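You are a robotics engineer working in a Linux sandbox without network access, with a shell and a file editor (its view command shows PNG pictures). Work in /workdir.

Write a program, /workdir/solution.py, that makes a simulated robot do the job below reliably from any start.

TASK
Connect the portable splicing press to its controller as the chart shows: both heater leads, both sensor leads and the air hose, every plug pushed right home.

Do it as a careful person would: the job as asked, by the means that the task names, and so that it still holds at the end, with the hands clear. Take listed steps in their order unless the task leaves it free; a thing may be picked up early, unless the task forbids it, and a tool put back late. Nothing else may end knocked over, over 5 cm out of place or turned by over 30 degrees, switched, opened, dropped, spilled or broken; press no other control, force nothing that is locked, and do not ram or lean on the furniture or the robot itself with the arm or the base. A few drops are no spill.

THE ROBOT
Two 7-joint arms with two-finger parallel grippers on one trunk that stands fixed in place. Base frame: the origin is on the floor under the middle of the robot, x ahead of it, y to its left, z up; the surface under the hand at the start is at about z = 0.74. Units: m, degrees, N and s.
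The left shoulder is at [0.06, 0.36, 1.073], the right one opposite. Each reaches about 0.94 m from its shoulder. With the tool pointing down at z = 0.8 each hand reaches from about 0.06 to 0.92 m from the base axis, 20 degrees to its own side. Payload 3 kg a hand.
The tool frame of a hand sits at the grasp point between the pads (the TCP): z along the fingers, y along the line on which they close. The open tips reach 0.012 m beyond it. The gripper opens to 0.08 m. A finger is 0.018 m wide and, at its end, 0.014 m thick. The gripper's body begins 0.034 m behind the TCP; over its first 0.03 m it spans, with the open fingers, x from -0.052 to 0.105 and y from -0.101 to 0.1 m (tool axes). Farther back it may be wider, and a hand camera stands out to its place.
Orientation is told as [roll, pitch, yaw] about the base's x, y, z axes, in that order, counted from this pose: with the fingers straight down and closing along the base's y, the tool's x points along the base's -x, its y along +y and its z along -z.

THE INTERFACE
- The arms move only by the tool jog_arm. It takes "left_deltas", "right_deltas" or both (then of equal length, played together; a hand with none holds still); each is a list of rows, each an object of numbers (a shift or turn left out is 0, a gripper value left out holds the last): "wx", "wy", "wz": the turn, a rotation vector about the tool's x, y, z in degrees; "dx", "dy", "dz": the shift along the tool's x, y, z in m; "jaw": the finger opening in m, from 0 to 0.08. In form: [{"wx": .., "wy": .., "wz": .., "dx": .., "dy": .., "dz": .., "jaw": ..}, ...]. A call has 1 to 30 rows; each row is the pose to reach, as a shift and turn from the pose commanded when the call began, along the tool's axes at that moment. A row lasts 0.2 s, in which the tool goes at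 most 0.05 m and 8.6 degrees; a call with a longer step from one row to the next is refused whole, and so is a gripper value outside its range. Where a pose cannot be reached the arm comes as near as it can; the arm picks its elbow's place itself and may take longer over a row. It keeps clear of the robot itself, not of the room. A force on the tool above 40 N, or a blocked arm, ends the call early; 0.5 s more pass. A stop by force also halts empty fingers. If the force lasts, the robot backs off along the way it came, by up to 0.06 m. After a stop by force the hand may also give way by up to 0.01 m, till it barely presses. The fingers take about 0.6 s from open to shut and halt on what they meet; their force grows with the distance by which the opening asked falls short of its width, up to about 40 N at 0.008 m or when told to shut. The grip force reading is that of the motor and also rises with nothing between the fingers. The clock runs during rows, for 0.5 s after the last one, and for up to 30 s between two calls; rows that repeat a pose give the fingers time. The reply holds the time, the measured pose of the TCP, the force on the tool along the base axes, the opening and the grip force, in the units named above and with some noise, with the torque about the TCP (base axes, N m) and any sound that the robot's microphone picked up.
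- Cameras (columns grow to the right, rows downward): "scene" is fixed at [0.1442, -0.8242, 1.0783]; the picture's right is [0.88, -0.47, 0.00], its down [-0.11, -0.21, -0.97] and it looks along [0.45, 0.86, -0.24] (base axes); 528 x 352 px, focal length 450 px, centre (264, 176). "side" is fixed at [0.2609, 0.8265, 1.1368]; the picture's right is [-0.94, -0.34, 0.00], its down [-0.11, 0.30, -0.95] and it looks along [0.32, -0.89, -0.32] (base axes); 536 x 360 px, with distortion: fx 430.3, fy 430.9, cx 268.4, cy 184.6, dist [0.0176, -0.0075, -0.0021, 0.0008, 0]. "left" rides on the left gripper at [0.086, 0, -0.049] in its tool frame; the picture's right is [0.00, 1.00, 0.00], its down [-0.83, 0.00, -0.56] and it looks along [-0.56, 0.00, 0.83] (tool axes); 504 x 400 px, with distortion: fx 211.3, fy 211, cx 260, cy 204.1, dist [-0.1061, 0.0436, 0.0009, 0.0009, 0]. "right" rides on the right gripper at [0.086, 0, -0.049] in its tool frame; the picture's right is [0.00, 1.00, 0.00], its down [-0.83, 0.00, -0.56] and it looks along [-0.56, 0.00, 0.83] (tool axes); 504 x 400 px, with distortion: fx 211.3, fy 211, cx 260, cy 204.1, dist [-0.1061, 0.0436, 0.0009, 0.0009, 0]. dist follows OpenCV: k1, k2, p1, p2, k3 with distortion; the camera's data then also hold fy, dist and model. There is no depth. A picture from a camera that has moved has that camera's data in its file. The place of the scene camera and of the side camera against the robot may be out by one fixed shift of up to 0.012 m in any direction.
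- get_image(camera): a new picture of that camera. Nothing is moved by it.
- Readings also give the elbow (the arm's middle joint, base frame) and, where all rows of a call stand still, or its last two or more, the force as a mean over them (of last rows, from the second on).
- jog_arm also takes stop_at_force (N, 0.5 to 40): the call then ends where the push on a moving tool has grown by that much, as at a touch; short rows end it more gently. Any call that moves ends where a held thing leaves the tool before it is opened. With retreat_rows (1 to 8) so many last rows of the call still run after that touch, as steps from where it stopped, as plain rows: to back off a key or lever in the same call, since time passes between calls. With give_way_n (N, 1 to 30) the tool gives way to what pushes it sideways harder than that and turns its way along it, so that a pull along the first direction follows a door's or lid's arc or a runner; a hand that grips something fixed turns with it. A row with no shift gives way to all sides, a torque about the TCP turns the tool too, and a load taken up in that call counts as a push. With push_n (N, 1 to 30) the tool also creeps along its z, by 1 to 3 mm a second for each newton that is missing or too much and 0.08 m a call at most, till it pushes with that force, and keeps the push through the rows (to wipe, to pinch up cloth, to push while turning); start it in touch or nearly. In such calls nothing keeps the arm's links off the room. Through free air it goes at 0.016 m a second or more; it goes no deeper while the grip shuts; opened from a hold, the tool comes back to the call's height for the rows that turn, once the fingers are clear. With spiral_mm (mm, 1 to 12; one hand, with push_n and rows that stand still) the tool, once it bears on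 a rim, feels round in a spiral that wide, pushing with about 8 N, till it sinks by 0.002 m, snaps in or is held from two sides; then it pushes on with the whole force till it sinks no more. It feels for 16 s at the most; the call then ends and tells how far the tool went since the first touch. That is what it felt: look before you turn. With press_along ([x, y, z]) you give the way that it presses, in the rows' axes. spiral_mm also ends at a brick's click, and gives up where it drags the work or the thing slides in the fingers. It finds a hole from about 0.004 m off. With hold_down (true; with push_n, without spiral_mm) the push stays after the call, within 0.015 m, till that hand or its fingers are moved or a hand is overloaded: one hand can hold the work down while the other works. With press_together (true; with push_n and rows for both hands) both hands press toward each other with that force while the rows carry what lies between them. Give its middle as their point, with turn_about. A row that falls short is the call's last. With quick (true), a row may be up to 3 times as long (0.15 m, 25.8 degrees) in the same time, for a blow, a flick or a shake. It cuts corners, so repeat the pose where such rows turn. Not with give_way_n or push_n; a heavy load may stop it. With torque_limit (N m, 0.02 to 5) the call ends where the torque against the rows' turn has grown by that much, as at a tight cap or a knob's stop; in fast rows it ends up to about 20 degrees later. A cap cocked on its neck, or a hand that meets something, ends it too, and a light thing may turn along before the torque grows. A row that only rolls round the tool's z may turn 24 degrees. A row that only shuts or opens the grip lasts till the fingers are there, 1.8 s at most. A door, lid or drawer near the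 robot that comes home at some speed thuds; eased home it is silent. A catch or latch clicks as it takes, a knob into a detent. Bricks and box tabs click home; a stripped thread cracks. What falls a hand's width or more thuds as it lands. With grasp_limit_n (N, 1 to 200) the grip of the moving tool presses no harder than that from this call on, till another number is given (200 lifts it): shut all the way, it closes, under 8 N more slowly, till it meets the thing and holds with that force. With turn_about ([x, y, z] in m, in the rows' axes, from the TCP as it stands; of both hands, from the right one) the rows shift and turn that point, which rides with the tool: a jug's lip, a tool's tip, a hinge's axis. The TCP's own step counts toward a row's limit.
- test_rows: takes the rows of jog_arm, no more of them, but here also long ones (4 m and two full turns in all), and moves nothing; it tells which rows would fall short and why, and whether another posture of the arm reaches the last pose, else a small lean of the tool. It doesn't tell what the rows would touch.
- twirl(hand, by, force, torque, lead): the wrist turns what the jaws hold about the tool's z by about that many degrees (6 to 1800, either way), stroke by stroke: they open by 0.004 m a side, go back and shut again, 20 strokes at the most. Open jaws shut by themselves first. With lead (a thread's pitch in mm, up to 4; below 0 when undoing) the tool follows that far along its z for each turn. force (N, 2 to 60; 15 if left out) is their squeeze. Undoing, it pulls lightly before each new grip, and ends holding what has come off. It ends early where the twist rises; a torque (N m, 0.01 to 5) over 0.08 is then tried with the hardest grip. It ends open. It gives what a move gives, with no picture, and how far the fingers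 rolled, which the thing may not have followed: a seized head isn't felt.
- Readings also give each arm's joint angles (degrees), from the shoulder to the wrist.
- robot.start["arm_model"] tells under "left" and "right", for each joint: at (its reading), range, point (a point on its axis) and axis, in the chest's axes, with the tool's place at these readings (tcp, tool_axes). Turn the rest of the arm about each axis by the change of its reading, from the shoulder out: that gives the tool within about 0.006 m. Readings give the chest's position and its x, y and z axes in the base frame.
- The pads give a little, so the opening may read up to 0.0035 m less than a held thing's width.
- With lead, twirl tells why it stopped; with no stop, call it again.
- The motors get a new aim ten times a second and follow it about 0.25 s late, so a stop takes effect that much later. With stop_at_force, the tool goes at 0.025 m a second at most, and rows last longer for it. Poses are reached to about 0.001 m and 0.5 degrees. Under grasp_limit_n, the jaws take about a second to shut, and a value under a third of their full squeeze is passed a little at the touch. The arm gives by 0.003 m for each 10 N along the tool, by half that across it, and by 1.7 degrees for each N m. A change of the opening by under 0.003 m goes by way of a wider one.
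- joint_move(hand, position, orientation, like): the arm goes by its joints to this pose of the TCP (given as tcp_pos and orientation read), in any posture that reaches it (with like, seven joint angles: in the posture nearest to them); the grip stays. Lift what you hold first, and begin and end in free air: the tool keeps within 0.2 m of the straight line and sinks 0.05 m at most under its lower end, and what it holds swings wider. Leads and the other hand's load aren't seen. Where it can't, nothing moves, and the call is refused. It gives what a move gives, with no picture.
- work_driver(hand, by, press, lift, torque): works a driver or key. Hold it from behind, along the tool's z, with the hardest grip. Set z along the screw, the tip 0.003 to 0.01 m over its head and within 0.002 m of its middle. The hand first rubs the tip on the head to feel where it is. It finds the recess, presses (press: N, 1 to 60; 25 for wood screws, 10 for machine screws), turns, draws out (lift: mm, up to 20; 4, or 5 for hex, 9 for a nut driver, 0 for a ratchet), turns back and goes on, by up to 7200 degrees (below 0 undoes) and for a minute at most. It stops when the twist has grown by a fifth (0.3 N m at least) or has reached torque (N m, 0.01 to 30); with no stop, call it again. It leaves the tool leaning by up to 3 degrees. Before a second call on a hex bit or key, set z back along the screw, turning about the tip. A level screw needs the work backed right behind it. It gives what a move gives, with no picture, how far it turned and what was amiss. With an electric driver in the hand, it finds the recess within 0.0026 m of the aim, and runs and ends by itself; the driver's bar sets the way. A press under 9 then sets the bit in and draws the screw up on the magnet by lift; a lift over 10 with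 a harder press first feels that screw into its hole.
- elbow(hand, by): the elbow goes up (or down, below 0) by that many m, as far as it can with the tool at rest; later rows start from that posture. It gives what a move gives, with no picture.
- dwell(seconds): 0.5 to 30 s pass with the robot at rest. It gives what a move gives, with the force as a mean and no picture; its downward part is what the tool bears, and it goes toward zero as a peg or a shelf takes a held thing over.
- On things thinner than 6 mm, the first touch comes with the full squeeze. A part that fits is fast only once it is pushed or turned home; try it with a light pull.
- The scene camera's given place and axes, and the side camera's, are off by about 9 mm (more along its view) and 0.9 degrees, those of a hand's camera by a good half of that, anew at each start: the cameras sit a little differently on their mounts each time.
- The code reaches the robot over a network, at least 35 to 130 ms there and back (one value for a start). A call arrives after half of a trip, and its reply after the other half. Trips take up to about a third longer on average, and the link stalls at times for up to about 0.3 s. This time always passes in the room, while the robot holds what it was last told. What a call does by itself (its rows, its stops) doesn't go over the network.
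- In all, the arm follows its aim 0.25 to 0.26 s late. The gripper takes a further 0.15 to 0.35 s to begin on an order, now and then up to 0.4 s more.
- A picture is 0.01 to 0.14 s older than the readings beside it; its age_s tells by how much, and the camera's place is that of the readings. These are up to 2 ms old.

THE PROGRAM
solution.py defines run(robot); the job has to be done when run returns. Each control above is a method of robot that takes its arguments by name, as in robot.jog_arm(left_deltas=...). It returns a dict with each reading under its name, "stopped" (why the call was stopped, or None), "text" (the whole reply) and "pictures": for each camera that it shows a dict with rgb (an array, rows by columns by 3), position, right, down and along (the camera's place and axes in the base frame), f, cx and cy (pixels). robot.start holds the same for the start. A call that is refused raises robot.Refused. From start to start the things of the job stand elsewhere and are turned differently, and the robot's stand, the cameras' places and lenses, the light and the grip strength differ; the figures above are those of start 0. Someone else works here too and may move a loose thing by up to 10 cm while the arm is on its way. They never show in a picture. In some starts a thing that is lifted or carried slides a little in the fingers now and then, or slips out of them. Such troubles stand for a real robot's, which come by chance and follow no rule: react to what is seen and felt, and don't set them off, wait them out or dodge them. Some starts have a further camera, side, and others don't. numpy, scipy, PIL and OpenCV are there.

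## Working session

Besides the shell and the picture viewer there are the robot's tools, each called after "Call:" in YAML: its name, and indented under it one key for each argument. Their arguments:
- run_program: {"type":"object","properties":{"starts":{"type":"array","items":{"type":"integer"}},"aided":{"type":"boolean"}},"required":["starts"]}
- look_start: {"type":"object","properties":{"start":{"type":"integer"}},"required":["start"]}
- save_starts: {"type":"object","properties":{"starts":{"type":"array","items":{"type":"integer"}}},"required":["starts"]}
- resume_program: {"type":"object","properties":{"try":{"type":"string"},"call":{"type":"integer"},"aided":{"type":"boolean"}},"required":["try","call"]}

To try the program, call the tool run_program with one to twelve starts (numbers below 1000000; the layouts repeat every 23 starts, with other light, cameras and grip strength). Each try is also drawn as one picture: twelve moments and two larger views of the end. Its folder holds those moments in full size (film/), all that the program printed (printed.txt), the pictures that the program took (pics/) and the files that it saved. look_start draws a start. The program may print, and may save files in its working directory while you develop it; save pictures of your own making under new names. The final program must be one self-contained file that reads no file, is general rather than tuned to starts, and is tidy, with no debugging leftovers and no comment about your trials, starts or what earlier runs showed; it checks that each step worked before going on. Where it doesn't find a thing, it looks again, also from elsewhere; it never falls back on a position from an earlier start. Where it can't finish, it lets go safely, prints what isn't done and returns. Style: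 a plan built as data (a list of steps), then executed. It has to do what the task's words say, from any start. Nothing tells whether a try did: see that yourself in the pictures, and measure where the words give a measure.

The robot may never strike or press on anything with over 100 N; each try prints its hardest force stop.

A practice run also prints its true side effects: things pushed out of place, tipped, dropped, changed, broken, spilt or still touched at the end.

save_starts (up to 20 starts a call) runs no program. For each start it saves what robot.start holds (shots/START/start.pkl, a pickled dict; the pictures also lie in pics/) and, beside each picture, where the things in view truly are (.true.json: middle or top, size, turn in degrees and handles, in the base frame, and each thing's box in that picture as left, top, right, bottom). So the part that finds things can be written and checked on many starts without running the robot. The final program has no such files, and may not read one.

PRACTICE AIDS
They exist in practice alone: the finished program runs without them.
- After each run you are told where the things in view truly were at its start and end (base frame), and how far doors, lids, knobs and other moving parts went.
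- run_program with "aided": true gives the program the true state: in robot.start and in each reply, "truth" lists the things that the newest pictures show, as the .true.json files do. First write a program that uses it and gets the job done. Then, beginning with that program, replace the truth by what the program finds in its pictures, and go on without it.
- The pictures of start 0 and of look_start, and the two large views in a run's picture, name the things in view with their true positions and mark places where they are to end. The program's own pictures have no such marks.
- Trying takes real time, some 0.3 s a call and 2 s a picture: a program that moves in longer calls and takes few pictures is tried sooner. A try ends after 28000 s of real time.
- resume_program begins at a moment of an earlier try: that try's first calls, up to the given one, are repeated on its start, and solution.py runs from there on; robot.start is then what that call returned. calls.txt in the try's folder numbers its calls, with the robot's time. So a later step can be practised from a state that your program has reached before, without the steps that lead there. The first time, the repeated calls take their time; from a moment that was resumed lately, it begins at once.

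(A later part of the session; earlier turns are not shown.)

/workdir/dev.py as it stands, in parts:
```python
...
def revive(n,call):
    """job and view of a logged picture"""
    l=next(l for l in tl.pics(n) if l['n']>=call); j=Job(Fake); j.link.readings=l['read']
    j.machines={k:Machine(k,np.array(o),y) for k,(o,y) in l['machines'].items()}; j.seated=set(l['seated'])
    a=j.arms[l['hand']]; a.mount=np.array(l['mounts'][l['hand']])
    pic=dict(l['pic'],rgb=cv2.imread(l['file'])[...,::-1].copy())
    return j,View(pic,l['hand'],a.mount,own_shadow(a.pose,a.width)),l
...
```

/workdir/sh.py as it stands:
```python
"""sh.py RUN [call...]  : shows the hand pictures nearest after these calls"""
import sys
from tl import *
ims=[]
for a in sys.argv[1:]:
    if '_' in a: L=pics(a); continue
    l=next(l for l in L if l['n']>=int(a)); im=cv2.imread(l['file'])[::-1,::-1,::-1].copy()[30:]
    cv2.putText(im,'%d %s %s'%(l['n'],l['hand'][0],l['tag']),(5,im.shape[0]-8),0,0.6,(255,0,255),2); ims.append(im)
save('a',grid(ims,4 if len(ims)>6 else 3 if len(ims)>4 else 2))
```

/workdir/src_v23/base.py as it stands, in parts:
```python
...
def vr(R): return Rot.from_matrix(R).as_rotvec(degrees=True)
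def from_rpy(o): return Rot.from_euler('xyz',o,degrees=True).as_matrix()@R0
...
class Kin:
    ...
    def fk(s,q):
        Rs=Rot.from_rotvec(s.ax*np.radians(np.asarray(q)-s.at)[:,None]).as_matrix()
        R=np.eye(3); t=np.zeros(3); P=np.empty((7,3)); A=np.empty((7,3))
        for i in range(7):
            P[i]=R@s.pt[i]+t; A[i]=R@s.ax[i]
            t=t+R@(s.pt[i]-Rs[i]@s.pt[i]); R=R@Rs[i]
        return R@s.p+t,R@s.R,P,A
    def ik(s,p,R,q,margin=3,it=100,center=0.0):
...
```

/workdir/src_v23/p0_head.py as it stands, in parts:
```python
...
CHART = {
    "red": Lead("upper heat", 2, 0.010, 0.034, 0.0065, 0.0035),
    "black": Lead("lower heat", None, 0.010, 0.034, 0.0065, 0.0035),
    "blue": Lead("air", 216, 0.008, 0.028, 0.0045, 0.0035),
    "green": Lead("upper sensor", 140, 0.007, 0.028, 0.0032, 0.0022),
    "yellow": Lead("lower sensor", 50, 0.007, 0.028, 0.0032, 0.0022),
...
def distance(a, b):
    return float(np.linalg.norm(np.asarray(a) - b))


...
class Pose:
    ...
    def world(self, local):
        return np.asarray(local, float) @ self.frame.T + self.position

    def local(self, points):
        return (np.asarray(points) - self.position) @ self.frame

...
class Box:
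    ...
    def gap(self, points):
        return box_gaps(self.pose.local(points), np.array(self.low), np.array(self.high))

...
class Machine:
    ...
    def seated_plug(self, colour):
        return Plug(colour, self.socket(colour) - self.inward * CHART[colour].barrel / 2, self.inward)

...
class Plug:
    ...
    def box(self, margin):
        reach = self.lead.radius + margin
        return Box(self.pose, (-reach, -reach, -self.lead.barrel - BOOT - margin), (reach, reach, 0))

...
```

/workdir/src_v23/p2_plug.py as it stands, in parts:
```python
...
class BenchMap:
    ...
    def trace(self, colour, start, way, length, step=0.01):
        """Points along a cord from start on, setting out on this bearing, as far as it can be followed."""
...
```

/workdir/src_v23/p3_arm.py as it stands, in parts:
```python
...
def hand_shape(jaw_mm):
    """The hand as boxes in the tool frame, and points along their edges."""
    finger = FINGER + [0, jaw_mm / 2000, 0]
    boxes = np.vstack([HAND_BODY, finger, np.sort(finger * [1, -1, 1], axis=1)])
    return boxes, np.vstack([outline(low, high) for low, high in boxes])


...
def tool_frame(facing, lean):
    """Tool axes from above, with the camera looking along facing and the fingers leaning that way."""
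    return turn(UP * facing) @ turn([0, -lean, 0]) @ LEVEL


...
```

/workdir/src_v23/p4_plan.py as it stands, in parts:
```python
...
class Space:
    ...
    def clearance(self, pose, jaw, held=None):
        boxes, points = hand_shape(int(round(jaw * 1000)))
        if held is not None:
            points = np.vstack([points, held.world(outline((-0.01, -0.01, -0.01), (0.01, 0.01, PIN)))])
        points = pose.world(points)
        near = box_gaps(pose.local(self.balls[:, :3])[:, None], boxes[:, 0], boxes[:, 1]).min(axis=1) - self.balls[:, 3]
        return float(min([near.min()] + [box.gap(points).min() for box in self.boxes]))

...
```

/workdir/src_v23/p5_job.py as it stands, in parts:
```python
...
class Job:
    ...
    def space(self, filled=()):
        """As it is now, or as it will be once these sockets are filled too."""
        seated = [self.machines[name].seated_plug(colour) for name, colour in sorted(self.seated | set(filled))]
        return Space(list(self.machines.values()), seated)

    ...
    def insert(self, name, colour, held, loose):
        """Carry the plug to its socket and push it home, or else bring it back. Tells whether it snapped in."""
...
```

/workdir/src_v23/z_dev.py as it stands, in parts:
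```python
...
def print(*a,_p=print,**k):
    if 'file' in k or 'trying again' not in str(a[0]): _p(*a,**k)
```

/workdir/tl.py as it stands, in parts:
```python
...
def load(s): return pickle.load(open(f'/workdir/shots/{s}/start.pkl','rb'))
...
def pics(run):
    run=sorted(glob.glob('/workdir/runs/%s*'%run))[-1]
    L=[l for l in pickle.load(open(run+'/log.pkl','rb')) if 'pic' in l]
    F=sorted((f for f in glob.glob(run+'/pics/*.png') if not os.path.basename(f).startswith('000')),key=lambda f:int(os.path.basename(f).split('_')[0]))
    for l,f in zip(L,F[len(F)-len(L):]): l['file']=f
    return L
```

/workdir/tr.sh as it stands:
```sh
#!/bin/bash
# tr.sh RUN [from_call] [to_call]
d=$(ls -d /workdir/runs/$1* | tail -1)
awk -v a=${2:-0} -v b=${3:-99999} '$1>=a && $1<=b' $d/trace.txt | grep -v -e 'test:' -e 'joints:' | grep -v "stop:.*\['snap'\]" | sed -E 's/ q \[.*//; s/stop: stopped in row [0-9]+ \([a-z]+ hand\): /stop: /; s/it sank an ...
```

View /workdir/v/a.png

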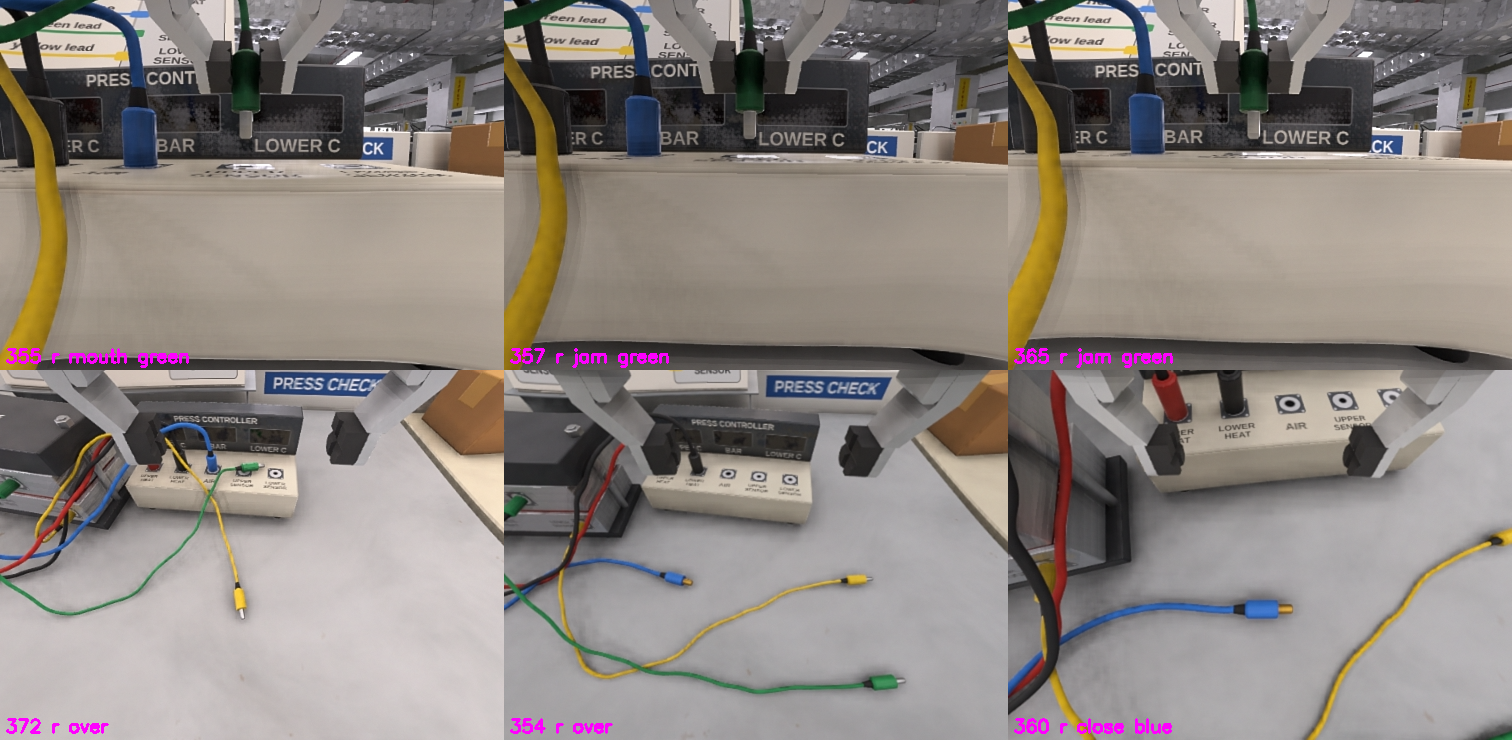

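```bash
cd /workdir && cat src/base.py | head -80; python - <<'E'
import pickle,glob
s=pickle.load(open(sorted(glob.glob('/workdir/shots/*/start.pkl'))[0],'rb'))
print([j['range'] for j in s['arm_model']['right']['joints']] if 'joints' in s['arm_model']['right'] else s['arm_model']['right'].keys())
E
```

```text
import time, pickle
import numpy as np, cv2
from scipy.spatial.transform import Rotation as Rot
R0=np.diag([-1.,1.,-1.])
def rv(v): return Rot.from_rotvec(np.asarray(v,float),degrees=True).as_matrix()
def vr(R): return Rot.from_matrix(R).as_rotvec(degrees=True)
def from_rpy(o): return Rot.from_euler('xyz',o,degrees=True).as_matrix()@R0
def to_rpy(R): return Rot.from_matrix(R@R0).as_euler('xyz',degrees=True)
def unit(v): v=np.asarray(v,float); return v/np.linalg.norm(v)
def frame(z,x):
    z=unit(z); x=unit(np.asarray(x,float)-np.dot(x,z)*z); return np.column_stack([x,np.cross(z,x),z])
class Kin:
    def __init__(s,start,side):
        m=start['arm_model'][side]; o=np.array(start['chest position'])
        s.at=np.array(m['at']); s.lo,s.hi=np.array(m['range']).T
        s.pt=np.array(m['point'])+o; s.ax=np.array([unit(a) for a in m['axis']])
        s.p=np.array(m['tcp'])+o; s.R=Rot.from_matrix(np.array(m['tool_axes']).T).as_matrix()
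    def fk(s,q):
        Rs=Rot.from_rotvec(s.ax*np.radians(np.asarray(q)-s.at)[:,None]).as_matrix()
        R=np.eye(3); t=np.zeros(3); P=np.empty((7,3)); A=np.empty((7,3))
        for i in range(7):
            P[i]=R@s.pt[i]+t; A[i]=R@s.ax[i]
            t=t+R@(s.pt[i]-Rs[i]@s.pt[i]); R=R@Rs[i]
        return R@s.p+t,R@s.R,P,A
    def ik(s,p,R,q,margin=3,it=100,center=0.0):
        q=np.array(q,float); mid=(s.lo+s.hi)/2; half=(s.hi-s.lo)/2
        for k in range(it):
            a,B,P,A=s.fk(q)
            e=np.r_[p-a,0.3*np.radians(vr(R@B.T))]
            if np.linalg.norm(e)<2e-4 and (center==0 or k>it*0.7): break
            J=np.vstack([np.cross(A,a-P).T,0.3*A.T])
            u=(q-mid)/half
            w=np.ones(7)
            for _ in range(2):
                Jw=J*w; Ji=Jw.T@np.linalg.inv(Jw@Jw.T+1e-4*np.eye(6))
                dq=w*(Ji@e)
                if center and k<it*0.7: dq+=w*((np.eye(7)-Ji@Jw)@(-center*u**7))
                n=q+np.degrees(dq); w=np.where((n>s.hi-margin)&(dq>0)&(q>s.hi-margin-1)|(n<s.lo+margin)&(dq<0)&(q<s.lo+margin+1),0,w)
            dq=np.degrees(dq); dq*=min(1,15/max(1e-9,abs(dq).max()))
            q=np.clip(q+dq,s.lo+margin,s.hi-margin)
        return q,np.linalg.norm(e)
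class Bot:
    def __init__(s,robot):
        s.r=robot; s.last=robot.start; s.n=0; s.log=[]
        s.kin={h:Kin(robot.start,h) for h in('left','right')} if 'arm_model' in robot.start else None
    def pose(s,h): return np.array(s.last[h+'_tcp_pos']),from_rpy(s.last[h+'_orientation'])
    def q(s,h): return np.array(s.last[h+'_joint angles'])
    def call(s,name,**k):
        t=time.time(); r=getattr(s.r,name)(**k)
        if 'left_tcp_pos' in r: s.last=r
        s.dt=time.time()-t
        return r
    def say(s,tag,h):
        r=s.last
        print(tag,'t',r['time'],'dt %.1f'%s.dt,r[h+'_tcp_pos'],r[h+'_orientation'],'F',r[h+'_ft_force'],'w',r[h+'_gripper_width'],'q',r[h+'_joint angles'],'stop',r['stopped'],list(r.get('pictures',{})))
    def rows(s,h,p,R,jaw=None,step=0.045,turn=8):
        a,A=s.pose(h); d=A.T@(np.asarray(p)-a); w=vr(A.T@R)
        n=int(max(1,np.ceil(np.linalg.norm(d)/step),np.ceil(np.linalg.norm(w)/turn)))
        out=[]
        for i in range(1,n+1):
            r=dict(zip(('dx','dy','dz','wx','wy','wz'),map(float,np.r_[d,w]*i/n)))
            if jaw is not None: r['jaw']=jaw
            out.append(r)
        return out
    def move(s,h,p,R=None,jaw=None,step=0.045,turn=8,**k):
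        if R is None: R=s.pose(h)[1]
        while True:
            rows=s.rows(h,p,R,jaw,step,turn)
            r=s.call('jog_arm',**{h+'_deltas':rows[:30]},**k)
            if len(rows)<=30 or r['stopped']: return r
    def jm(s,h,p,R,like=None):
        k={} if like is None else {'like':[float(x) for x in like]}
        return s.call('joint_move',hand=h,position=[float(x) for x in p],orientation=[float(x) for x in to_rpy(R)],**k)
    def snap(s,cam,tag):
        t=time.time(); r=s.r.get_image(camera=cam)
        s.log.append((tag,cam,r['pictures'][cam],{k:v for k,v in s.last.items() if k!='pictures'}))
        return r
    def dump(s): pickle.dump(s.log,open('log.pkl','wb'))
CAM_T=np.array([0.086,0,-0.049]); CAM_R=frame([-0.5624,0,0.8269],[0,1,0])
def look_pose(eye,at,down):
dict_keys(['at', 'range', 'point', 'axis', 'slides', 'tcp', 'tool_axes'])
```

```bash
cd /workdir && cat > t_sw.py <<'E'
import sys,pickle,glob; sys.path.insert(0,'/workdir/src')
from base import *
s=pickle.load(open(sorted(glob.glob('/workdir/shots/*/start.pkl'))[0],'rb')); K=Kin(s,'right'); print(K.lo,K.hi)
for q0 in ([46.2, 45.7, -36.7, 128.3, 0.8, -32.9, 33.7],[31.6, 44.0, -16.5, 121.2, 7.3, -33.0, 12.1]):
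  p,R,_,_=K.fk(q0); print('pose',p.round(3))
  for sg in(1,-1):
    q=np.array(q0,float); prev=None
    for it in range(140):
        a,B,P,A=K.fk(q); J=np.vstack([np.cross(A,a-P).T,0.3*A.T]); n=np.linalg.svd(J)[2][-1]
        n=n*sg*np.sign(n[2]) if prev is None else n*np.sign(n@prev); prev=n
        e=np.r_[p-a,0.3*np.radians(vr(R@B.T))]; q=q+np.degrees(np.linalg.pinv(J)@e)+1.5*n
        if it%12==0: print(sg,q.round(0),'elbow',P[3].round(2), 'OUT'*int(((q<K.lo)|(q>K.hi)).any()))
E
python t_sw.py
```

```text
[-164.  -99. -164.    6. -164.  -33. -209.] [164.  99. 164. 174. 164. 179. 119.]
pose [ 0.697 -0.259  0.849]
1 [ 46.  45. -36. 128.   2. -33.  33.] elbow [ 0.28 -0.2   1.25] 
1 [ 39.  43. -27. 128.  10. -33.  21.] elbow [ 0.29 -0.22  1.25] OUT
1 [ 32.  41. -18. 127.  17. -34.  10.] elbow [ 0.3  -0.24  1.26] OUT
1 [ 24.  40.  -8. 126.  24. -36.  -1.] elbow [ 0.31 -0.26  1.26] OUT
1 [ 16.  40.   2. 125.  30. -38. -11.] elbow [ 0.31 -0.28  1.26] OUT
1 [  7.  41.  13. 124.  35. -40. -21.] elbow [ 0.32 -0.31  1.26] OUT
1 [ -3.  43.  24. 122.  39. -43. -30.] elbow [ 0.33 -0.34  1.25] OUT
1 [-11.  47.  34. 120.  41. -47. -39.] elbow [ 0.34 -0.37  1.24] OUT
1 [-20.  53.  45. 119.  42. -52. -49.] elbow [ 0.35 -0.4   1.22] OUT
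1 [-27.  60.  54. 117.  42. -57. -59.] elbow [ 0.36 -0.43  1.19] OUT
1 [-32.  69.  63. 115.  41. -63. -69.] elbow [ 0.36 -0.46  1.15] OUT
1 [-36.  79.  71. 113.  38. -69. -79.] elbow [ 0.36 -0.48  1.11] OUT
-1 [ 47.  46. -37. 128.   0. -33.  35.] elbow [ 0.28 -0.2   1.25] 
-1 [ 52.  50. -45. 128.  -8. -33.  47.] elbow [ 0.28 -0.18  1.24] OUT
-1 [ 57.  54. -52. 127. -17. -34.  59.] elbow [ 0.27 -0.16  1.22] OUT
-1 [ 61.  59. -59. 126. -25. -36.  72.] elbow [ 0.27 -0.14  1.2 ] OUT
-1 [ 64.  66. -66. 124. -32. -39.  85.] elbow [ 0.26 -0.12  1.17] OUT
-1 [ 67.  74. -72. 122. -38. -43.  98.] elbow [ 0.25 -0.11  1.14] OUT
-1 [ 69.  83. -78. 120. -41. -48. 110.] elbow [ 0.25 -0.09  1.1 ] OUT
-1 [ 70.  94. -84. 118. -43. -54. 122.] elbow [ 0.24 -0.09  1.05] OUT
-1 [ 70. 105. -91. 116. -42. -60. 132.] elbow [ 0.24 -0.1   1.  ] OUT
-1 [ 69. 115. -98. 114. -40. -66. 143.] elbow [ 0.24 -0.12  0.95] OUT
-1 [  66.  126. -107.  113.  -36.  -71.  152.] elbow [ 0.24 -0.14  0.91] OUT
-1 [  61.  135. -117.  111.  -32.  -76.  162.] elbow [ 0.25 -0.17  0.88] OUT
pose [ 0.718 -0.201  0.842]
1 [ 31.  44. -16. 121.   8. -33.  11.] elbow [ 0.31 -0.24  1.25] OUT
1 [ 24.  43.  -6. 121.  15. -34.  -0.] elbow [ 0.32 -0.26  1.25] OUT
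1 [ 16.  43.   4. 120.  22. -35. -11.] elbow [ 0.32 -0.28  1.25] OUT
1 [  8.  44.  14. 118.  28. -37. -22.] elbow [ 0.33 -0.3   1.24] OUT
1 [  0.  47.  24. 117.  33. -39. -33.] elbow [ 0.34 -0.32  1.24] OUT
1 [ -8.  50.  34. 115.  37. -43. -43.] elbow [ 0.35 -0.35  1.22] OUT
1 [-15.  56.  44. 113.  39. -47. -54.] elbow [ 0.36 -0.38  1.2 ] OUT
1 [-22.  63.  54. 111.  40. -51. -64.] elbow [ 0.37 -0.41  1.18] OUT
1 [-27.  71.  63. 110.  40. -57. -75.] elbow [ 0.37 -0.43  1.14] OUT
1 [-31.  81.  71. 108.  38. -62. -85.] elbow [ 0.37 -0.45  1.1 ] OUT
1 [-33.  91.  79. 106.  34. -67. -96.] elbow [ 0.37 -0.46  1.06] OUT
1 [ -34.  102.   87.  104.   30.  -72. -106.] elbow [ 0.36 -0.46  1.01] OUT
-1 [ 32.  44. -17. 121.   7. -33.  13.] elbow [ 0.31 -0.24  1.25] 
-1 [ 39.  46. -26. 121.  -1. -33.  25.] elbow [ 0.3  -0.22  1.24] 
-1 [ 45.  49. -35. 121.  -9. -33.  37.] elbow [ 0.29 -0.2   1.23] OUT
-1 [ 50.  52. -43. 120. -17. -34.  49.] elbow [ 0.29 -0.18  1.22] OUT
-1 [ 55.  57. -51. 119. -24. -36.  62.] elbow [ 0.28 -0.16  1.2 ] OUT
-1 [ 60.  63. -58. 118. -31. -38.  74.] elbow [ 0.27 -0.14  1.18] OUT
-1 [ 63.  70. -66. 116. -36. -42.  87.] elbow [ 0.27 -0.12  1.15] OUT
-1 [ 66.  79. -73. 113. -39. -46.  99.] elbow [ 0.26 -0.1   1.11] OUT
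-1 [ 68.  89. -80. 111. -40. -52. 111.] elbow [ 0.25 -0.1   1.07] OUT
-1 [ 69.  99. -87. 109. -40. -57. 122.] elbow [ 0.25 -0.1   1.02] OUT
-1 [ 68. 109. -95. 107. -37. -63. 133.] elbow [ 0.25 -0.11  0.98] OUT
-1 [  66.  120. -104.  106.  -34.  -68.  143.] elbow [ 0.25 -0.13  0.94] OUT
```

```bash
cd /workdir && sed -n '347,368p' runs/023_start70/calls.txt | tr '\n' ';'; echo; python - <<'E'
import sys,glob,re
rows=[]
for d in sorted(glob.glob('/workdir/runs/02[23]*')):
    g=None
    for l in open(d+'/trace.txt'):
        w=l.split()
        if w[2]=='STEP': st=w[4:7]
        if w[2]=='grip': g=l
        if w[2]=='insert' and st[1]=='controller':
            q=eval(l[l.index('q [')+2:]); rows.append((q[5],d[-11:],st[2],w[3],q,re.search(r'face (\S+)',g)[1],re.search(r'lean (\S+)',g)[1]))
rows.sort()
import collections
print(len(rows),collections.Counter((int(r[0]//10*10),r[3]) for r in rows))
for r in rows[:22]: print(*r[1:])
E
```

```text
347 712.8 s jog_arm;348 713.1 s get_image;349 713.3 s test_rows;350 730.1 s jog_arm;351 731.1 s jog_arm;352 731.9 s jog_arm;353 732.7 s jog_arm;354 733.5 s jog_arm;355 733.6 s get_image;356 746.2 s jog_arm;357 746.3 s get_image;358 747.5 s jog_arm;359 748.7 s jog_arm;360 749.5 s jog_arm;361 750.3 s jog_arm;362 751.1 s jog_arm;363 751.2 s get_image;364 763.8 s jog_arm;365 763.9 s get_image;366 765.1 s jog_arm;367 766.4 s jog_arm;368 767.5 s jog_arm;
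107 Counter({(-30, 'True'): 23, (40, 'True'): 20, (-20, 'True'): 12, (50, 'True'): 12, (30, 'True'): 11, (20, 'True'): 8, (-10, 'True'): 6, (-40, 'True'): 5, (0, 'True'): 4, (10, 'True'): 3, (40, 'False'): 2, (50, 'False'): 1})
022_start64 red True [-117.0, -56.0, 141.0, 122.0, 13.0, -33.0, 36.0] 93 -39
022_start66 green True [63.0, 63.0, -56.0, 122.0, -18.0, -33.0, 70.0] 74 -39
023_start75 yellow True [14.0, 52.0, -13.0, 108.0, -10.0, -33.0, 17.0] 80 -39
023_start81 blue True [52.0, 52.0, -36.0, 121.0, -2.0, -33.0, 37.0] 94 -39
023_start75 green True [8.0, 51.0, 5.0, 107.0, 16.0, -31.0, -12.0] 89 -39
022_start37 green True [-123.0, -50.0, 156.0, 119.0, 36.0, -30.0, 9.0] 96 -39
022_start57 green True [18.0, 55.0, -18.0, 100.0, -24.0, -30.0, 31.0] 98 -39
023_start81 black True [55.0, 53.0, -33.0, 118.0, 9.0, -30.0, 31.0] 90 -39
022_start57 blue True [20.0, 54.0, -10.0, 103.0, -4.0, -29.0, 12.0] 71 -39
022_start76 yellow True [33.0, 63.0, -40.0, 97.0, -26.0, -29.0, 57.0] 26 -39
022_start85 yellow True [36.0, 54.0, -27.0, 110.0, 4.0, -29.0, 27.0] -34 -39
023_start75 blue True [37.0, 56.0, -28.0, 107.0, -5.0, -29.0, 32.0] 50 -39
023_start75 red True [49.0, 64.0, -43.0, 97.0, -30.0, -29.0, 65.0] 93 -39
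022_start57 black True [32.0, 55.0, -19.0, 102.0, -4.0, -28.0, 22.0] 109 -39
022_start57 yellow True [-8.0, 55.0, 13.0, 102.0, -6.0, -28.0, -10.0] 86 -39
023_start44 green True [57.0, 56.0, -38.0, 116.0, 5.0, -28.0, 39.0] 85 -39
022_start40 yellow True [30.0, 54.0, -21.0, 105.0, 3.0, -27.0, 21.0] 95 -39
023_start70 black True [70.0, 65.0, -56.0, 120.0, -15.0, -27.0, 74.0] 59 -39
023_start82 yellow True [34.0, 58.0, -33.0, 104.0, -10.0, -26.0, 42.0] 87 -39
023_start75 black True [51.0, 62.0, -45.0, 103.0, -20.0, -25.0, 62.0] 74 -39
022_start40 green True [48.0, 63.0, -45.0, 102.0, -22.0, -24.0, 64.0] 89 -39
022_start76 green True [28.0, 57.0, -19.0, 98.0, 9.0, -24.0, 15.0] 83 -39
```

```bash
cd /workdir && cat > t_sw2.py <<'E'
import sys,pickle,glob; sys.path.insert(0,'/workdir/src')
from base import *
s=pickle.load(open(sorted(glob.glob('/workdir/shots/*/start.pkl'))[0],'rb')); K=Kin(s,'right'); K.lo[5]=-80
def best(p,R):
    q,e=K.ik(p,R,[46,45,-36,128,0,-33,33]); b=-99
    for sg in(1,-1):
      qq=q.copy(); prev=None
      for it in range(50):
        a,B,P,A=K.fk(qq); J=np.vstack([np.cross(A,a-P).T,0.3*A.T]); n=np.linalg.svd(J)[2][-1]
        n=n*sg*np.sign(n[2]) if prev is None else n*np.sign(n@prev); prev=n
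        e=np.r_[p-a,0.3*np.radians(vr(R@B.T))]; qq=qq+np.degrees(np.linalg.pinv(J)@e)+2.5*n
        if qq[5]>b: b=qq[5]
    return b
for p in([0.697,-0.26,0.826],[0.71,-0.105,0.826],[0.65,-0.26,0.826],[0.697,-0.26,0.864]):
    print(p,[(r,round(best(np.array(p),from_rpy([0,-51,r])))) for r in(-45,-30,-15,0,15,30,45)])
E
python t_sw2.py
```

```text
[0.697, -0.26, 0.826] [(-45, 73), (-30, 31), (-15, -26), (0, -38), (15, -39), (30, -29), (45, -14)]
[0.71, -0.105, 0.826] [(-45, 85), (-30, 69), (-15, 36), (0, -23), (15, -32), (30, -31), (45, -21)]
[0.65, -0.26, 0.826] [(-45, 74), (-30, -13), (-15, -30), (0, -43), (15, -45), (30, -35), (45, -21)]
[0.697, -0.26, 0.864] [(-45, 74), (-30, 37), (-15, -24), (0, -35), (15, -36), (30, -27), (45, -15)]
```

```bash
cd /workdir && grep -h -B3 "fell short" runs/023_start{44,72,84,82,75}/trace.txt | grep -v "^--" | cut -c1-260 | head -40
```

```text
 209  427.2    stop: None ['snap'] [0.7036, 0.3802, 0.8493] [-8.6, 1.2, 0.8]
 209  427.2   insert True off(mm) lat/up/in [-0.5, -0.5, -0.6] w 18.5 q [-4.0, 45.0, -11.0, 88.0, -127.0, -33.0, 118.0]
 211  430.9 STEP 9 connect controller red
 212  434.2   TROUBLE travel the arm fell short of its goal
 281  540.7    stop: stopped in row 3 (left hand): it sank and bears again, or is held from two sides; the commanded pose is now th ['snap'] [0.6969, 0.2825, 0.8495] [-1.0, -0.8, -0.5]
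 281  540.7   insert True off(mm) lat/up/in [-0.9, -1.4, -6.6] w 17.9 q [22.0, 44.0, -33.0, 99.0, -105.0, -32.0, 120.0]
 283  544.9 STEP 9 connect controller red
 284  547.7   TROUBLE travel the arm fell short of its goal
 524 1099.4    jam up/lat/fwd [1.0, -0.0, -0.0] tilt 2
 530 1105.7    mouth up/lat/fwd [0.0, -0.0, 0.0] tilt 1
 532 1118.5    jam up/lat/fwd [0.0, -0.0, -1.0] tilt 2
 534 1121.3   TROUBLE travel the arm fell short of its goal
 697 1448.0    jam up/lat/fwd [0.0, 0.0, 0.0] tilt 1
 703 1454.1    mouth up/lat/fwd [-0.0, -0.0, 1.0] tilt 1
 705 1466.9    jam up/lat/fwd [0.0, 0.0, 1.0] tilt 1
 707 1469.8   TROUBLE travel the arm fell short of its goal
 284  536.1    stop: stopped in row 3 (left hand): it sank and bears again, or is held from two sides; the commanded pose is now th ['snap'] [0.6588, 0.3229, 0.8485] [-0.5, 0.0, 0.4]
 284  536.1   insert True off(mm) lat/up/in [0.6, -1.1, -5.8] w 18.2 q [15.0, 36.0, -27.0, 113.0, -98.0, -24.0, 108.0]
 286  539.6 STEP 9 connect controller red
 287  544.0   TROUBLE travel the arm fell short of its goal
 292  557.4    test: right hand would fall short: row 1, 2 (row 1: joint 4 at its end (1 is at the shoulder); short by 0.049 m and 55.0 degrees; another posture of the arm
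 293  557.4    test: right hand would fall short: row 1, 2 (row 1: joint 4 at its end (1 is at the shoulder); short by 0.053 m and 55.0 degrees; another posture of the arm
 293  557.4   TROUBLE choose_grip there is no room to grip the blue plug
 295  562.9   TROUBLE travel the arm fell short of its goal
 369  772.8    stop: stopped in row 3 (right hand): it sank and bears again, or is held from two sides; the commanded pose is now t ['snap'] [0.7859, -0.3016, 0.8231] [-0.9, 0.0, 1.4]
 369  772.8   insert True off(mm) lat/up/in [-0.3, 0.0, -0.3] w 13.0 q [14.0, 52.0, -13.0, 108.0, -10.0, -33.0, 17.0]
 371  775.5 STEP 14 inspect controller
 373  778.1   TROUBLE travel the arm fell short of its goal
```

```bash
cd /workdir && ls runs/023_start78/film | tail -20 && python - <<'E'
import sys; sys.path.insert(0,'/workdir')
from dev import *
L=tl.pics('023_start78'); l=[l for l in L if l['n']<=347][-1]; print(l['machines'],l['seated'])
j,v,l=revive('023_start78',l['n']); sp=j.space()
for p in([0.676,-0.1463,0.7895],[0.6831,-0.1486,0.7846]):
    pose=Pose(np.array(p),tool_frame(85,-39)); b,pts=hand_shape(34); W=pose.world(pts)
    g=[(round(box.gap(W).min(),4),pts[box.gap(W).argmin()].round(3).tolist(),box.pose.local(W[box.gap(W).argmin()]).round(3).tolist()) for box in sp.boxes]; print(sp.clearance(pose,0.034),g)
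E
```

```text
00_0s.png
01_26s.png
02_65s.png
03_107s.png
04_162s.png
05_205s.png
06_301s.png
07_388s.png
08_550s.png
09_699s.png
10_910s.png
11_993s.png
{'controller': ([0.8510121980469744, -0.22705539596304694, 0.7397105050851429], -8.13814847089463), 'press': ([0.7587164348039532, 0.10245132320445427, 0.7397105050851429], -0.9673742919852516)} [('controller', 'black'), ('controller', 'red'), ('press', 'black'), ('press', 'blue'), ('press', 'green'), ('press', 'red'), ('press', 'yellow')]
0.017787339774755495 [(np.float64(0.0379), [-0.02, -0.101, -0.034], [-0.086, 0.098, 0.064]), (np.float64(0.1357), [0.032, -0.104, -0.088], [-0.083, 0.091, 0.138]), (np.float64(0.0178), [-0.032, -0.069, -0.1], [-0.003, -0.167, 0.107])]
0.011120839413093933 [(np.float64(0.0303), [-0.01, -0.101, -0.034], [-0.078, 0.089, 0.065]), (np.float64(0.1282), [0.032, -0.104, -0.088], [-0.075, 0.09, 0.133]), (np.float64(0.0111), [-0.05, -0.05, -0.187], [-0.01, -0.1, 0.159])]
```

View /workdir/runs/023_start78/film.png

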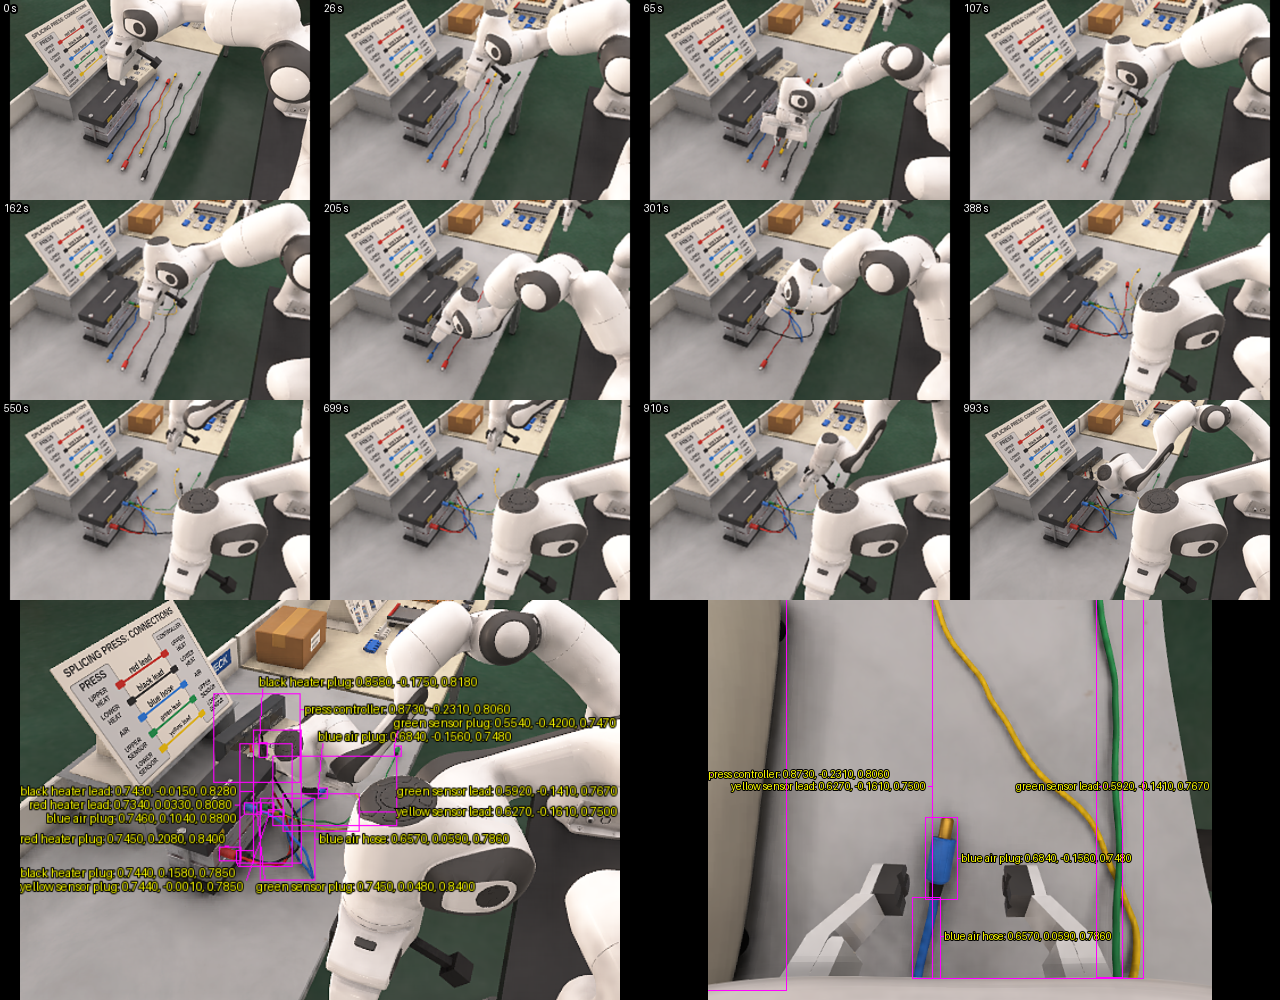

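```bash
cd /workdir && python - <<'E'
import cv2,sys
im=cv2.imread('runs/023_start78/film/11_993s.png'); print(im.shape); h,w=im.shape[:2]
cv2.imwrite('v/a.png',cv2.resize(im[int(h*.1):int(h*.7),int(w*.3):int(w*.85)],None,fx=2.5,fy=2.5,interpolation=cv2.INTER_CUBIC))
E
awk '$1>=347' runs/023_start78/trace.txt | grep -e "stop:" -e grip | cut -c1-330 | sed -E 's/stopped in row ([0-9]+) .right hand.: the force on the tool changed/r\1/' | cut -c1-250 | head -14
```

```text
(400, 640, 3)
 347  705.4   grip blue [0.684, -0.153] -105 firm r8.0 t3 face 85 skew 10 lean -39 jaw 34 cost 0.5 [(90, 0)]
 349  713.8    stop: r3 by as much as was asked; the commanded pose now l [] [0.676, -0.1463, 0.7895] [-1.2, -2.5, 1.0]
 351  717.1    stop: r4 by as much as was asked; the commanded pose now l [] [0.6712, -0.1457, 0.8153] [-0.4, -1.5, 1.0]
 361  729.9   grip blue [0.685, -0.153] -105 firm r8.0 t5 face 85 skew 10 lean -39 jaw 34 cost 0.9 [(90, 0)]
 363  738.9    stop: r4 by as much as was asked; the commanded pose now l [] [0.6731, -0.1468, 0.7908] [0.0, 0.2, 0.5]
 374  752.6   grip blue [0.685, -0.153] -105 firm r8.0 t3 face 85 skew 10 lean -39 jaw 34 cost 2.1 [(90, 0)]
 376  761.9    stop: r5 by as much as was asked; the commanded pose now l [] [0.6831, -0.1486, 0.7846] [0.3, 0.0, 0.3]
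 387  776.7   grip blue [0.685, -0.153] -105 firm r8.0 t5 face 85 skew 10 lean -39 jaw 34 cost 2.3 [(90, 0)]
 389  785.7    stop: r4 by as much as was asked; the commanded pose now l [] [0.6766, -0.1471, 0.7924] [-2.6, -4.1, 0.1]
 399  798.5   grip blue [0.685, -0.153] -105 firm r8.0 t3 face 85 skew 10 lean -39 jaw 34 cost 3.5 [(90, 0)]
 401  807.9    stop: r4 by as much as was asked; the commanded pose now l [] [0.6784, -0.148, 0.7876] [-1.7, -2.4, 0.8]
 413  824.3   grip blue [0.685, -0.153] -105 firm r8.0 t5 face 85 skew 10 lean -39 jaw 34 cost 3.8 [(90, 0)]
 415  833.5    stop: r4 by as much as was asked; the commanded pose now l [] [0.677, -0.1466, 0.7909] [0.1, 0.0, -0.2]
 425  845.1   grip blue [0.685, -0.153] -105 firm r8.0 t3 face 85 skew 10 lean -39 jaw 34 cost 5.1 [(90, 0)]
```

View /workdir/v/a.png

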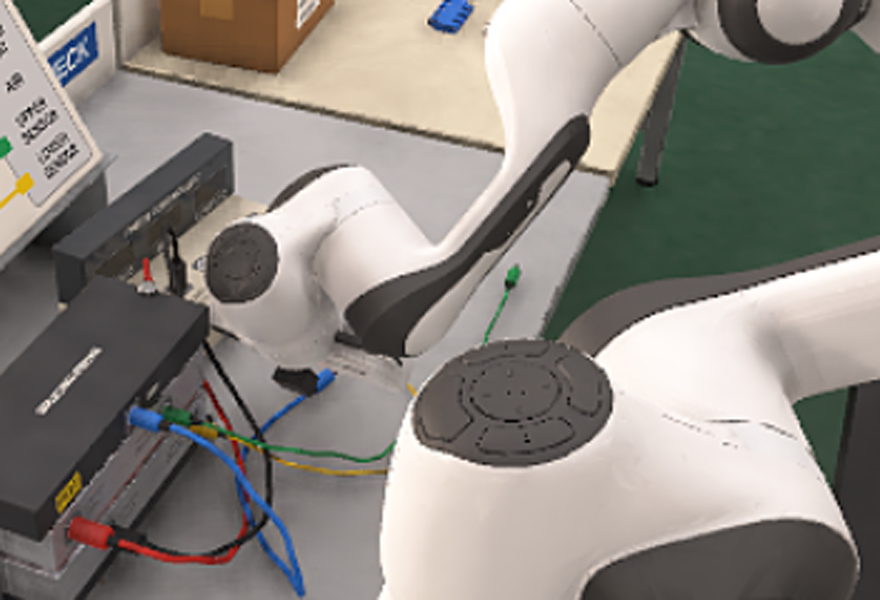

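```bash
cd /workdir && python - <<'E'
import sys; sys.path.insert(0,'/workdir')
from dev import *
L=tl.pics('023_start78'); l=[l for l in L if l['n']<=347][-1]
j,v,l=revive('023_start78',l['n']); P=j.machines['press'].pose
for p in([0.6766,-0.1471,0.7924],[0.6712,-0.1457,0.8153]):
    pose=Pose(np.array(p),tool_frame(85,-39))
    print([pose.local(P.world([0,-0.15,z])).round(3).tolist() for z in(0.06,0.09,0.12,0.157)])
    print([pose.local(P.world([0,y,0.157])).round(3).tolist() for y in(-0.13,-0.11,-0.09)])
print([(t['name'],t.get('size')) for t in l['truth'] if 'press' in t['name']])
print([ (t['name'],t.get('size'),t['centre']) for l in L[:12] for t in l['truth'] if 'splicing' in t['name']][:1])
E
python sh.py 023_start78 360 361 && python - <<'E'
import cv2
im=cv2.imread('/workdir/v/a.png')[:370,:504]; cv2.imwrite('/workdir/v/a.png',cv2.resize(im,None,fx=2,fy=2,interpolation=cv2.INTER_CUBIC))
E
```

```text
[[-0.078, -0.071, -0.072], [-0.059, -0.071, -0.096], [-0.04, -0.071, -0.119], [-0.017, -0.071, -0.148]]
[[-0.032, -0.069, -0.16], [-0.048, -0.068, -0.173], [-0.063, -0.066, -0.186]]
[[-0.092, -0.076, -0.054], [-0.073, -0.076, -0.077], [-0.054, -0.076, -0.101], [-0.031, -0.076, -0.129]]
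[[-0.046, -0.075, -0.142], [-0.062, -0.073, -0.155], [-0.077, -0.072, -0.167]]
[('press controller', [0.28, 0.14, 0.132])]
[('portable splicing press', [0.3, 0.12, 0.168], [0.819, 0.102, 0.824])]
```

```bash
cd /workdir && ./tr.sh 023_start50 237 520 | cut -c1-170 | awk '!/TROUBLE close_look/ || c++<3' | head -40; python sh.py 023_start50 238 283 320 324 326 490 498 510
```

```text
237 STEP 9 connect controller red
248 grip red [0.653,-0.1] -88 SWEEP 2 r0.0 t1 face 2 skew -90 lean 0 jaw 0 cost 0.9 [(92,1)]
252 stop: touch [] [0.6548,-0.1487,0.7524] [-1.7,0.1,2.6]
253 raked [0.655,-0.149,0.792]
262 grip red [0.653,-0.1] -88 SWEEP -178 r0.0 t1 face 2 skew -90 lean 0 jaw 0 cost 1.7 [(92,1)]
267 raked [0.597,-0.059,0.792]
276 grip red [0.653,-0.1] -88 firm r10.0 t7 face 92 skew 0 lean -39 jaw 33 cost 2.0 [(92,1)]
283 picked firm=True w 18.4 [9.2,-0.4,23.5]
284 lifted up/lat/fwd [1.0,0.0,-0.0] tilt 92
289 mouth up/lat/fwd [2.0,0.0,-0.0] tilt 3
290 insert True [0.5,1.6,-0.6] w 18.4
292 STEP 10 connect controller black
301 grip black [0.587,-0.168] -77 firm r10.0 t5 face 93 skew -10 lean -39 jaw 38 cost 0.5 [(90,0)]
308 picked firm=True w 18.5 [10.2,-0.3,20.9]
309 lifted up/lat/fwd [0.0,0.0,-1.0] tilt 90
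316 mouth up/lat/fwd [0.0,0.0,-2.0] tilt 1
317 insert True [0.6,0.5,0.1] w 18.4
319 STEP 11 connect controller blue
341 TROUBLE close_look the bench is out of sight
364 TROUBLE close_look the bench is out of sight
387 TROUBLE close_look the bench is out of sight
461 MOVED controller [1.3,1.8,0.0] 0.2
465 MOVED controller [-1.4,-1.7,0.0] -0.1
497 grip blue [0.771,-0.053] 52 UNSEEN r3.5 t1 face 0 skew -52 lean 18 jaw 44 cost 8.3 []
502 stop: the force on the tool passed its limit at 40 N (the readings are from after the [] [0.7141,-0.1227,0.7545] [0.2,0.4,-0.2]
504 TROUBLE pick the fingers missed the blue plug
519 grip blue [0.745,-0.109] -128 r8.0 t2 face 0 skew -52 lean 30 jaw 72 cost 7.7 []
```

View /workdir/v/a.png

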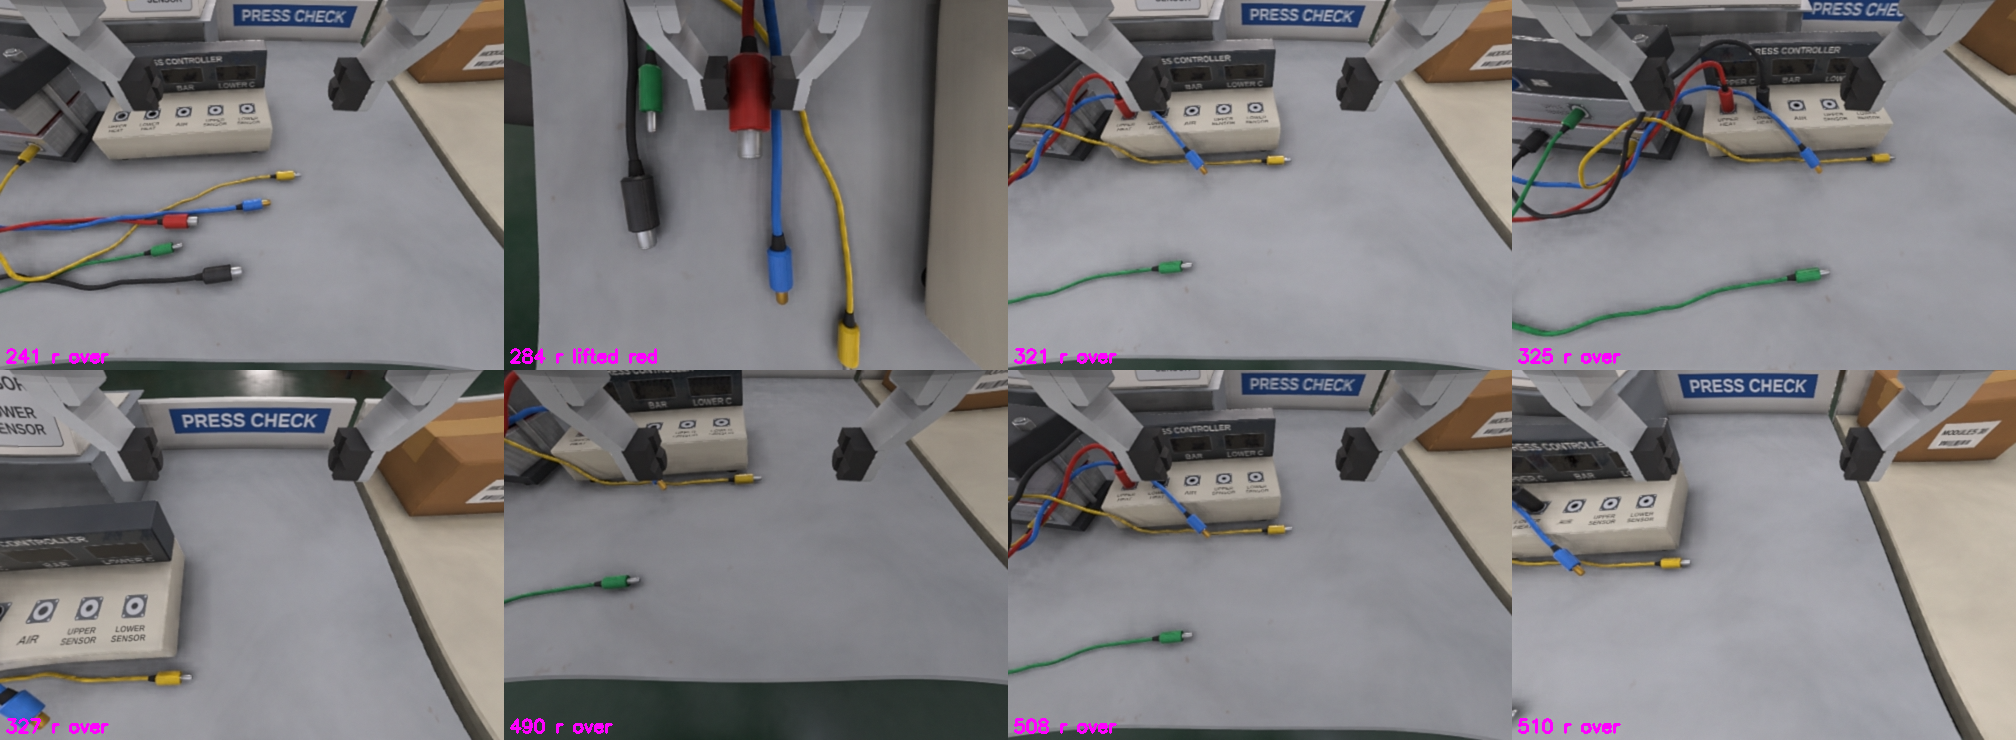

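```bash
cd /workdir && cat dev.py | head -40; cat > t_al0.py <<'E'
from dev import *
import glob
for d in sorted(glob.glob('/workdir/runs/0[12][0-9]_*')):
    run=d.split('/')[-1]
    try: L=tl.pics(run)
    except Exception as e: continue
    last={}; out=[]
    for l in L:
        if l['tag']!='over' or not l.get('truth') or len(l['machines'])<2: continue
        M={k:Machine(k,np.array(o),y) for k,(o,y) in l['machines'].items()}
        for t in l['truth']:
            if 'plug' not in t['name']: continue
            c=t['name'].split()[0]; p=np.array(t['centre'])
            if p[2]-0.74-CHART[c].radius>0.008 and min(distance(p,m.seated_plug(c).middle) for m in M.values())>0.015:
                if c not in last or distance(last[c],p)>0.01: out.append('%d:%s:%s t%s'%(l['n'],c,M['controller' if l['hand']=='right' else 'press'].pose.local(p).round(2).tolist(),t.get('tilt')))
                last[c]=p
    if out: print(run,'; '.join(out)[:330])
E
python t_al0.py
```

```text
import glob,pickle,time,os,sys
for _f in sorted(glob.glob('/workdir/src/p[0-9]_*.py')): exec(compile(open(_f).read(),_f,'exec'))
import tl
np.set_printoptions(precision=4,suppress=True,linewidth=200)
ALL=pickle.load(open('/workdir/truth_all.pkl','rb'))
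def rundir(n): return sorted(glob.glob('/workdir/runs/%s*'%n))[-1]
def log(n): return pickle.load(open(rundir(n)+'/log.pkl','rb'))
class Fake:
    start={}
def revive(n,call):
    """job and view of a logged picture"""
    l=next(l for l in tl.pics(n) if l['n']>=call); j=Job(Fake); j.link.readings=l['read']
    j.machines={k:Machine(k,np.array(o),y) for k,(o,y) in l['machines'].items()}; j.seated=set(l['seated'])
    a=j.arms[l['hand']]; a.mount=np.array(l['mounts'][l['hand']])
    pic=dict(l['pic'],rgb=cv2.imread(l['file'])[...,::-1].copy())
    return j,View(pic,l['hand'],a.mount,own_shadow(a.pose,a.width)),l
COL=dict(red=(255,0,0),black=(0,0,0),blue=(0,0,255),green=(0,200,0),yellow=(255,255,0))
def draw(t,plugs=(),lines=()):
    im=np.full(t.seen.shape+(3,),120,np.uint8); im[t.top]=170; im[t.seen&t.top]=230; im[t.dark]=70
    for c,m in t.masks.items(): im[m]=COL[c]
    for p in plugs:
        cv2.polylines(im,[t.silhouette(p).round().astype(np.int32)],True,(255,0,255)); cv2.line(im,*[tuple(t.cells(q).round().astype(int).tolist()) for q in(p.middle,p.at(0.035))],(255,0,255))
    for l in lines: cv2.polylines(im,[t.cells(l).round().astype(np.int32)],False,(0,255,255))
    return np.ascontiguousarray(im.transpose(1,0,2)[::-1,::-1])
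def true_plugs(l,colour):
    out=[]
    for t in l.get('truth') or []:
        if t['name'].startswith(colour) and 'plug' in t['name']: out.append(t)
    return out
012_start25 25:yellow:[-0.01, -0.13, 0.02] t99
015_start25 25:yellow:[-0.01, -0.13, 0.02] t99
015_start32 237:yellow:[-0.12, 0.04, 0.01] t58; 317:yellow:[-0.08, 0.08, 0.02] t20
015_start35 323:blue:[-0.01, -0.02, 0.07] t90
015_start42 336:yellow:[-0.17, -0.11, 0.07] t34
015_start61 477:blue:[-0.07, 0.02, 0.05] t70
015_start62 789:black:[-0.02, 0.05, 0.08] t0
016_start32 292:yellow:[-0.14, 0.16, 0.02] t44; 320:green:[-0.23, 0.3, 0.08] t88; 320:yellow:[-0.15, 0.19, 0.03] t6
017_start31 392:yellow:[0.03, -0.13, 0.07] t90
022_start48 25:yellow:[-0.01, -0.13, 0.02] t99
022_start54 430:yellow:[-0.02, -0.13, 0.07] t89
022_start85 423:yellow:[-0.01, 0.05, 0.07] t90; 456:red:[-0.03, 0.1, 0.08] t10; 456:black:[-0.13, 0.33, 0.05] t89; 456:yellow:[0.01, 0.09, 0.07] t90; 575:green:[-0.24, 0.0, 0.04] t23; 623:blue:[-0.05, 0.29, 0.14] t91
023_start50 294:blue:[-0.09, -0.01, 0.04] t58; 530:blue:[-0.06, -0.01, 0.03] t46
023_start70 397:green:[-0.02, -0.07, 0.07] t90; 468:green:[0.01, -0.08, 0.07] t90
023_start72 539:green:[0.04, -0.07, 0.07] t90; 570:green:[-0.02, -0.07, 0.07] t90; 597:green:[-0.03, -0.08, 0.07] t90; 712:green:[0.04, -0.06, 0.07] t90
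023_start81 411:green:[0.02, -0.08, 0.07] t90; 477:green:[0.04, -0.07, 0.07] t90
```

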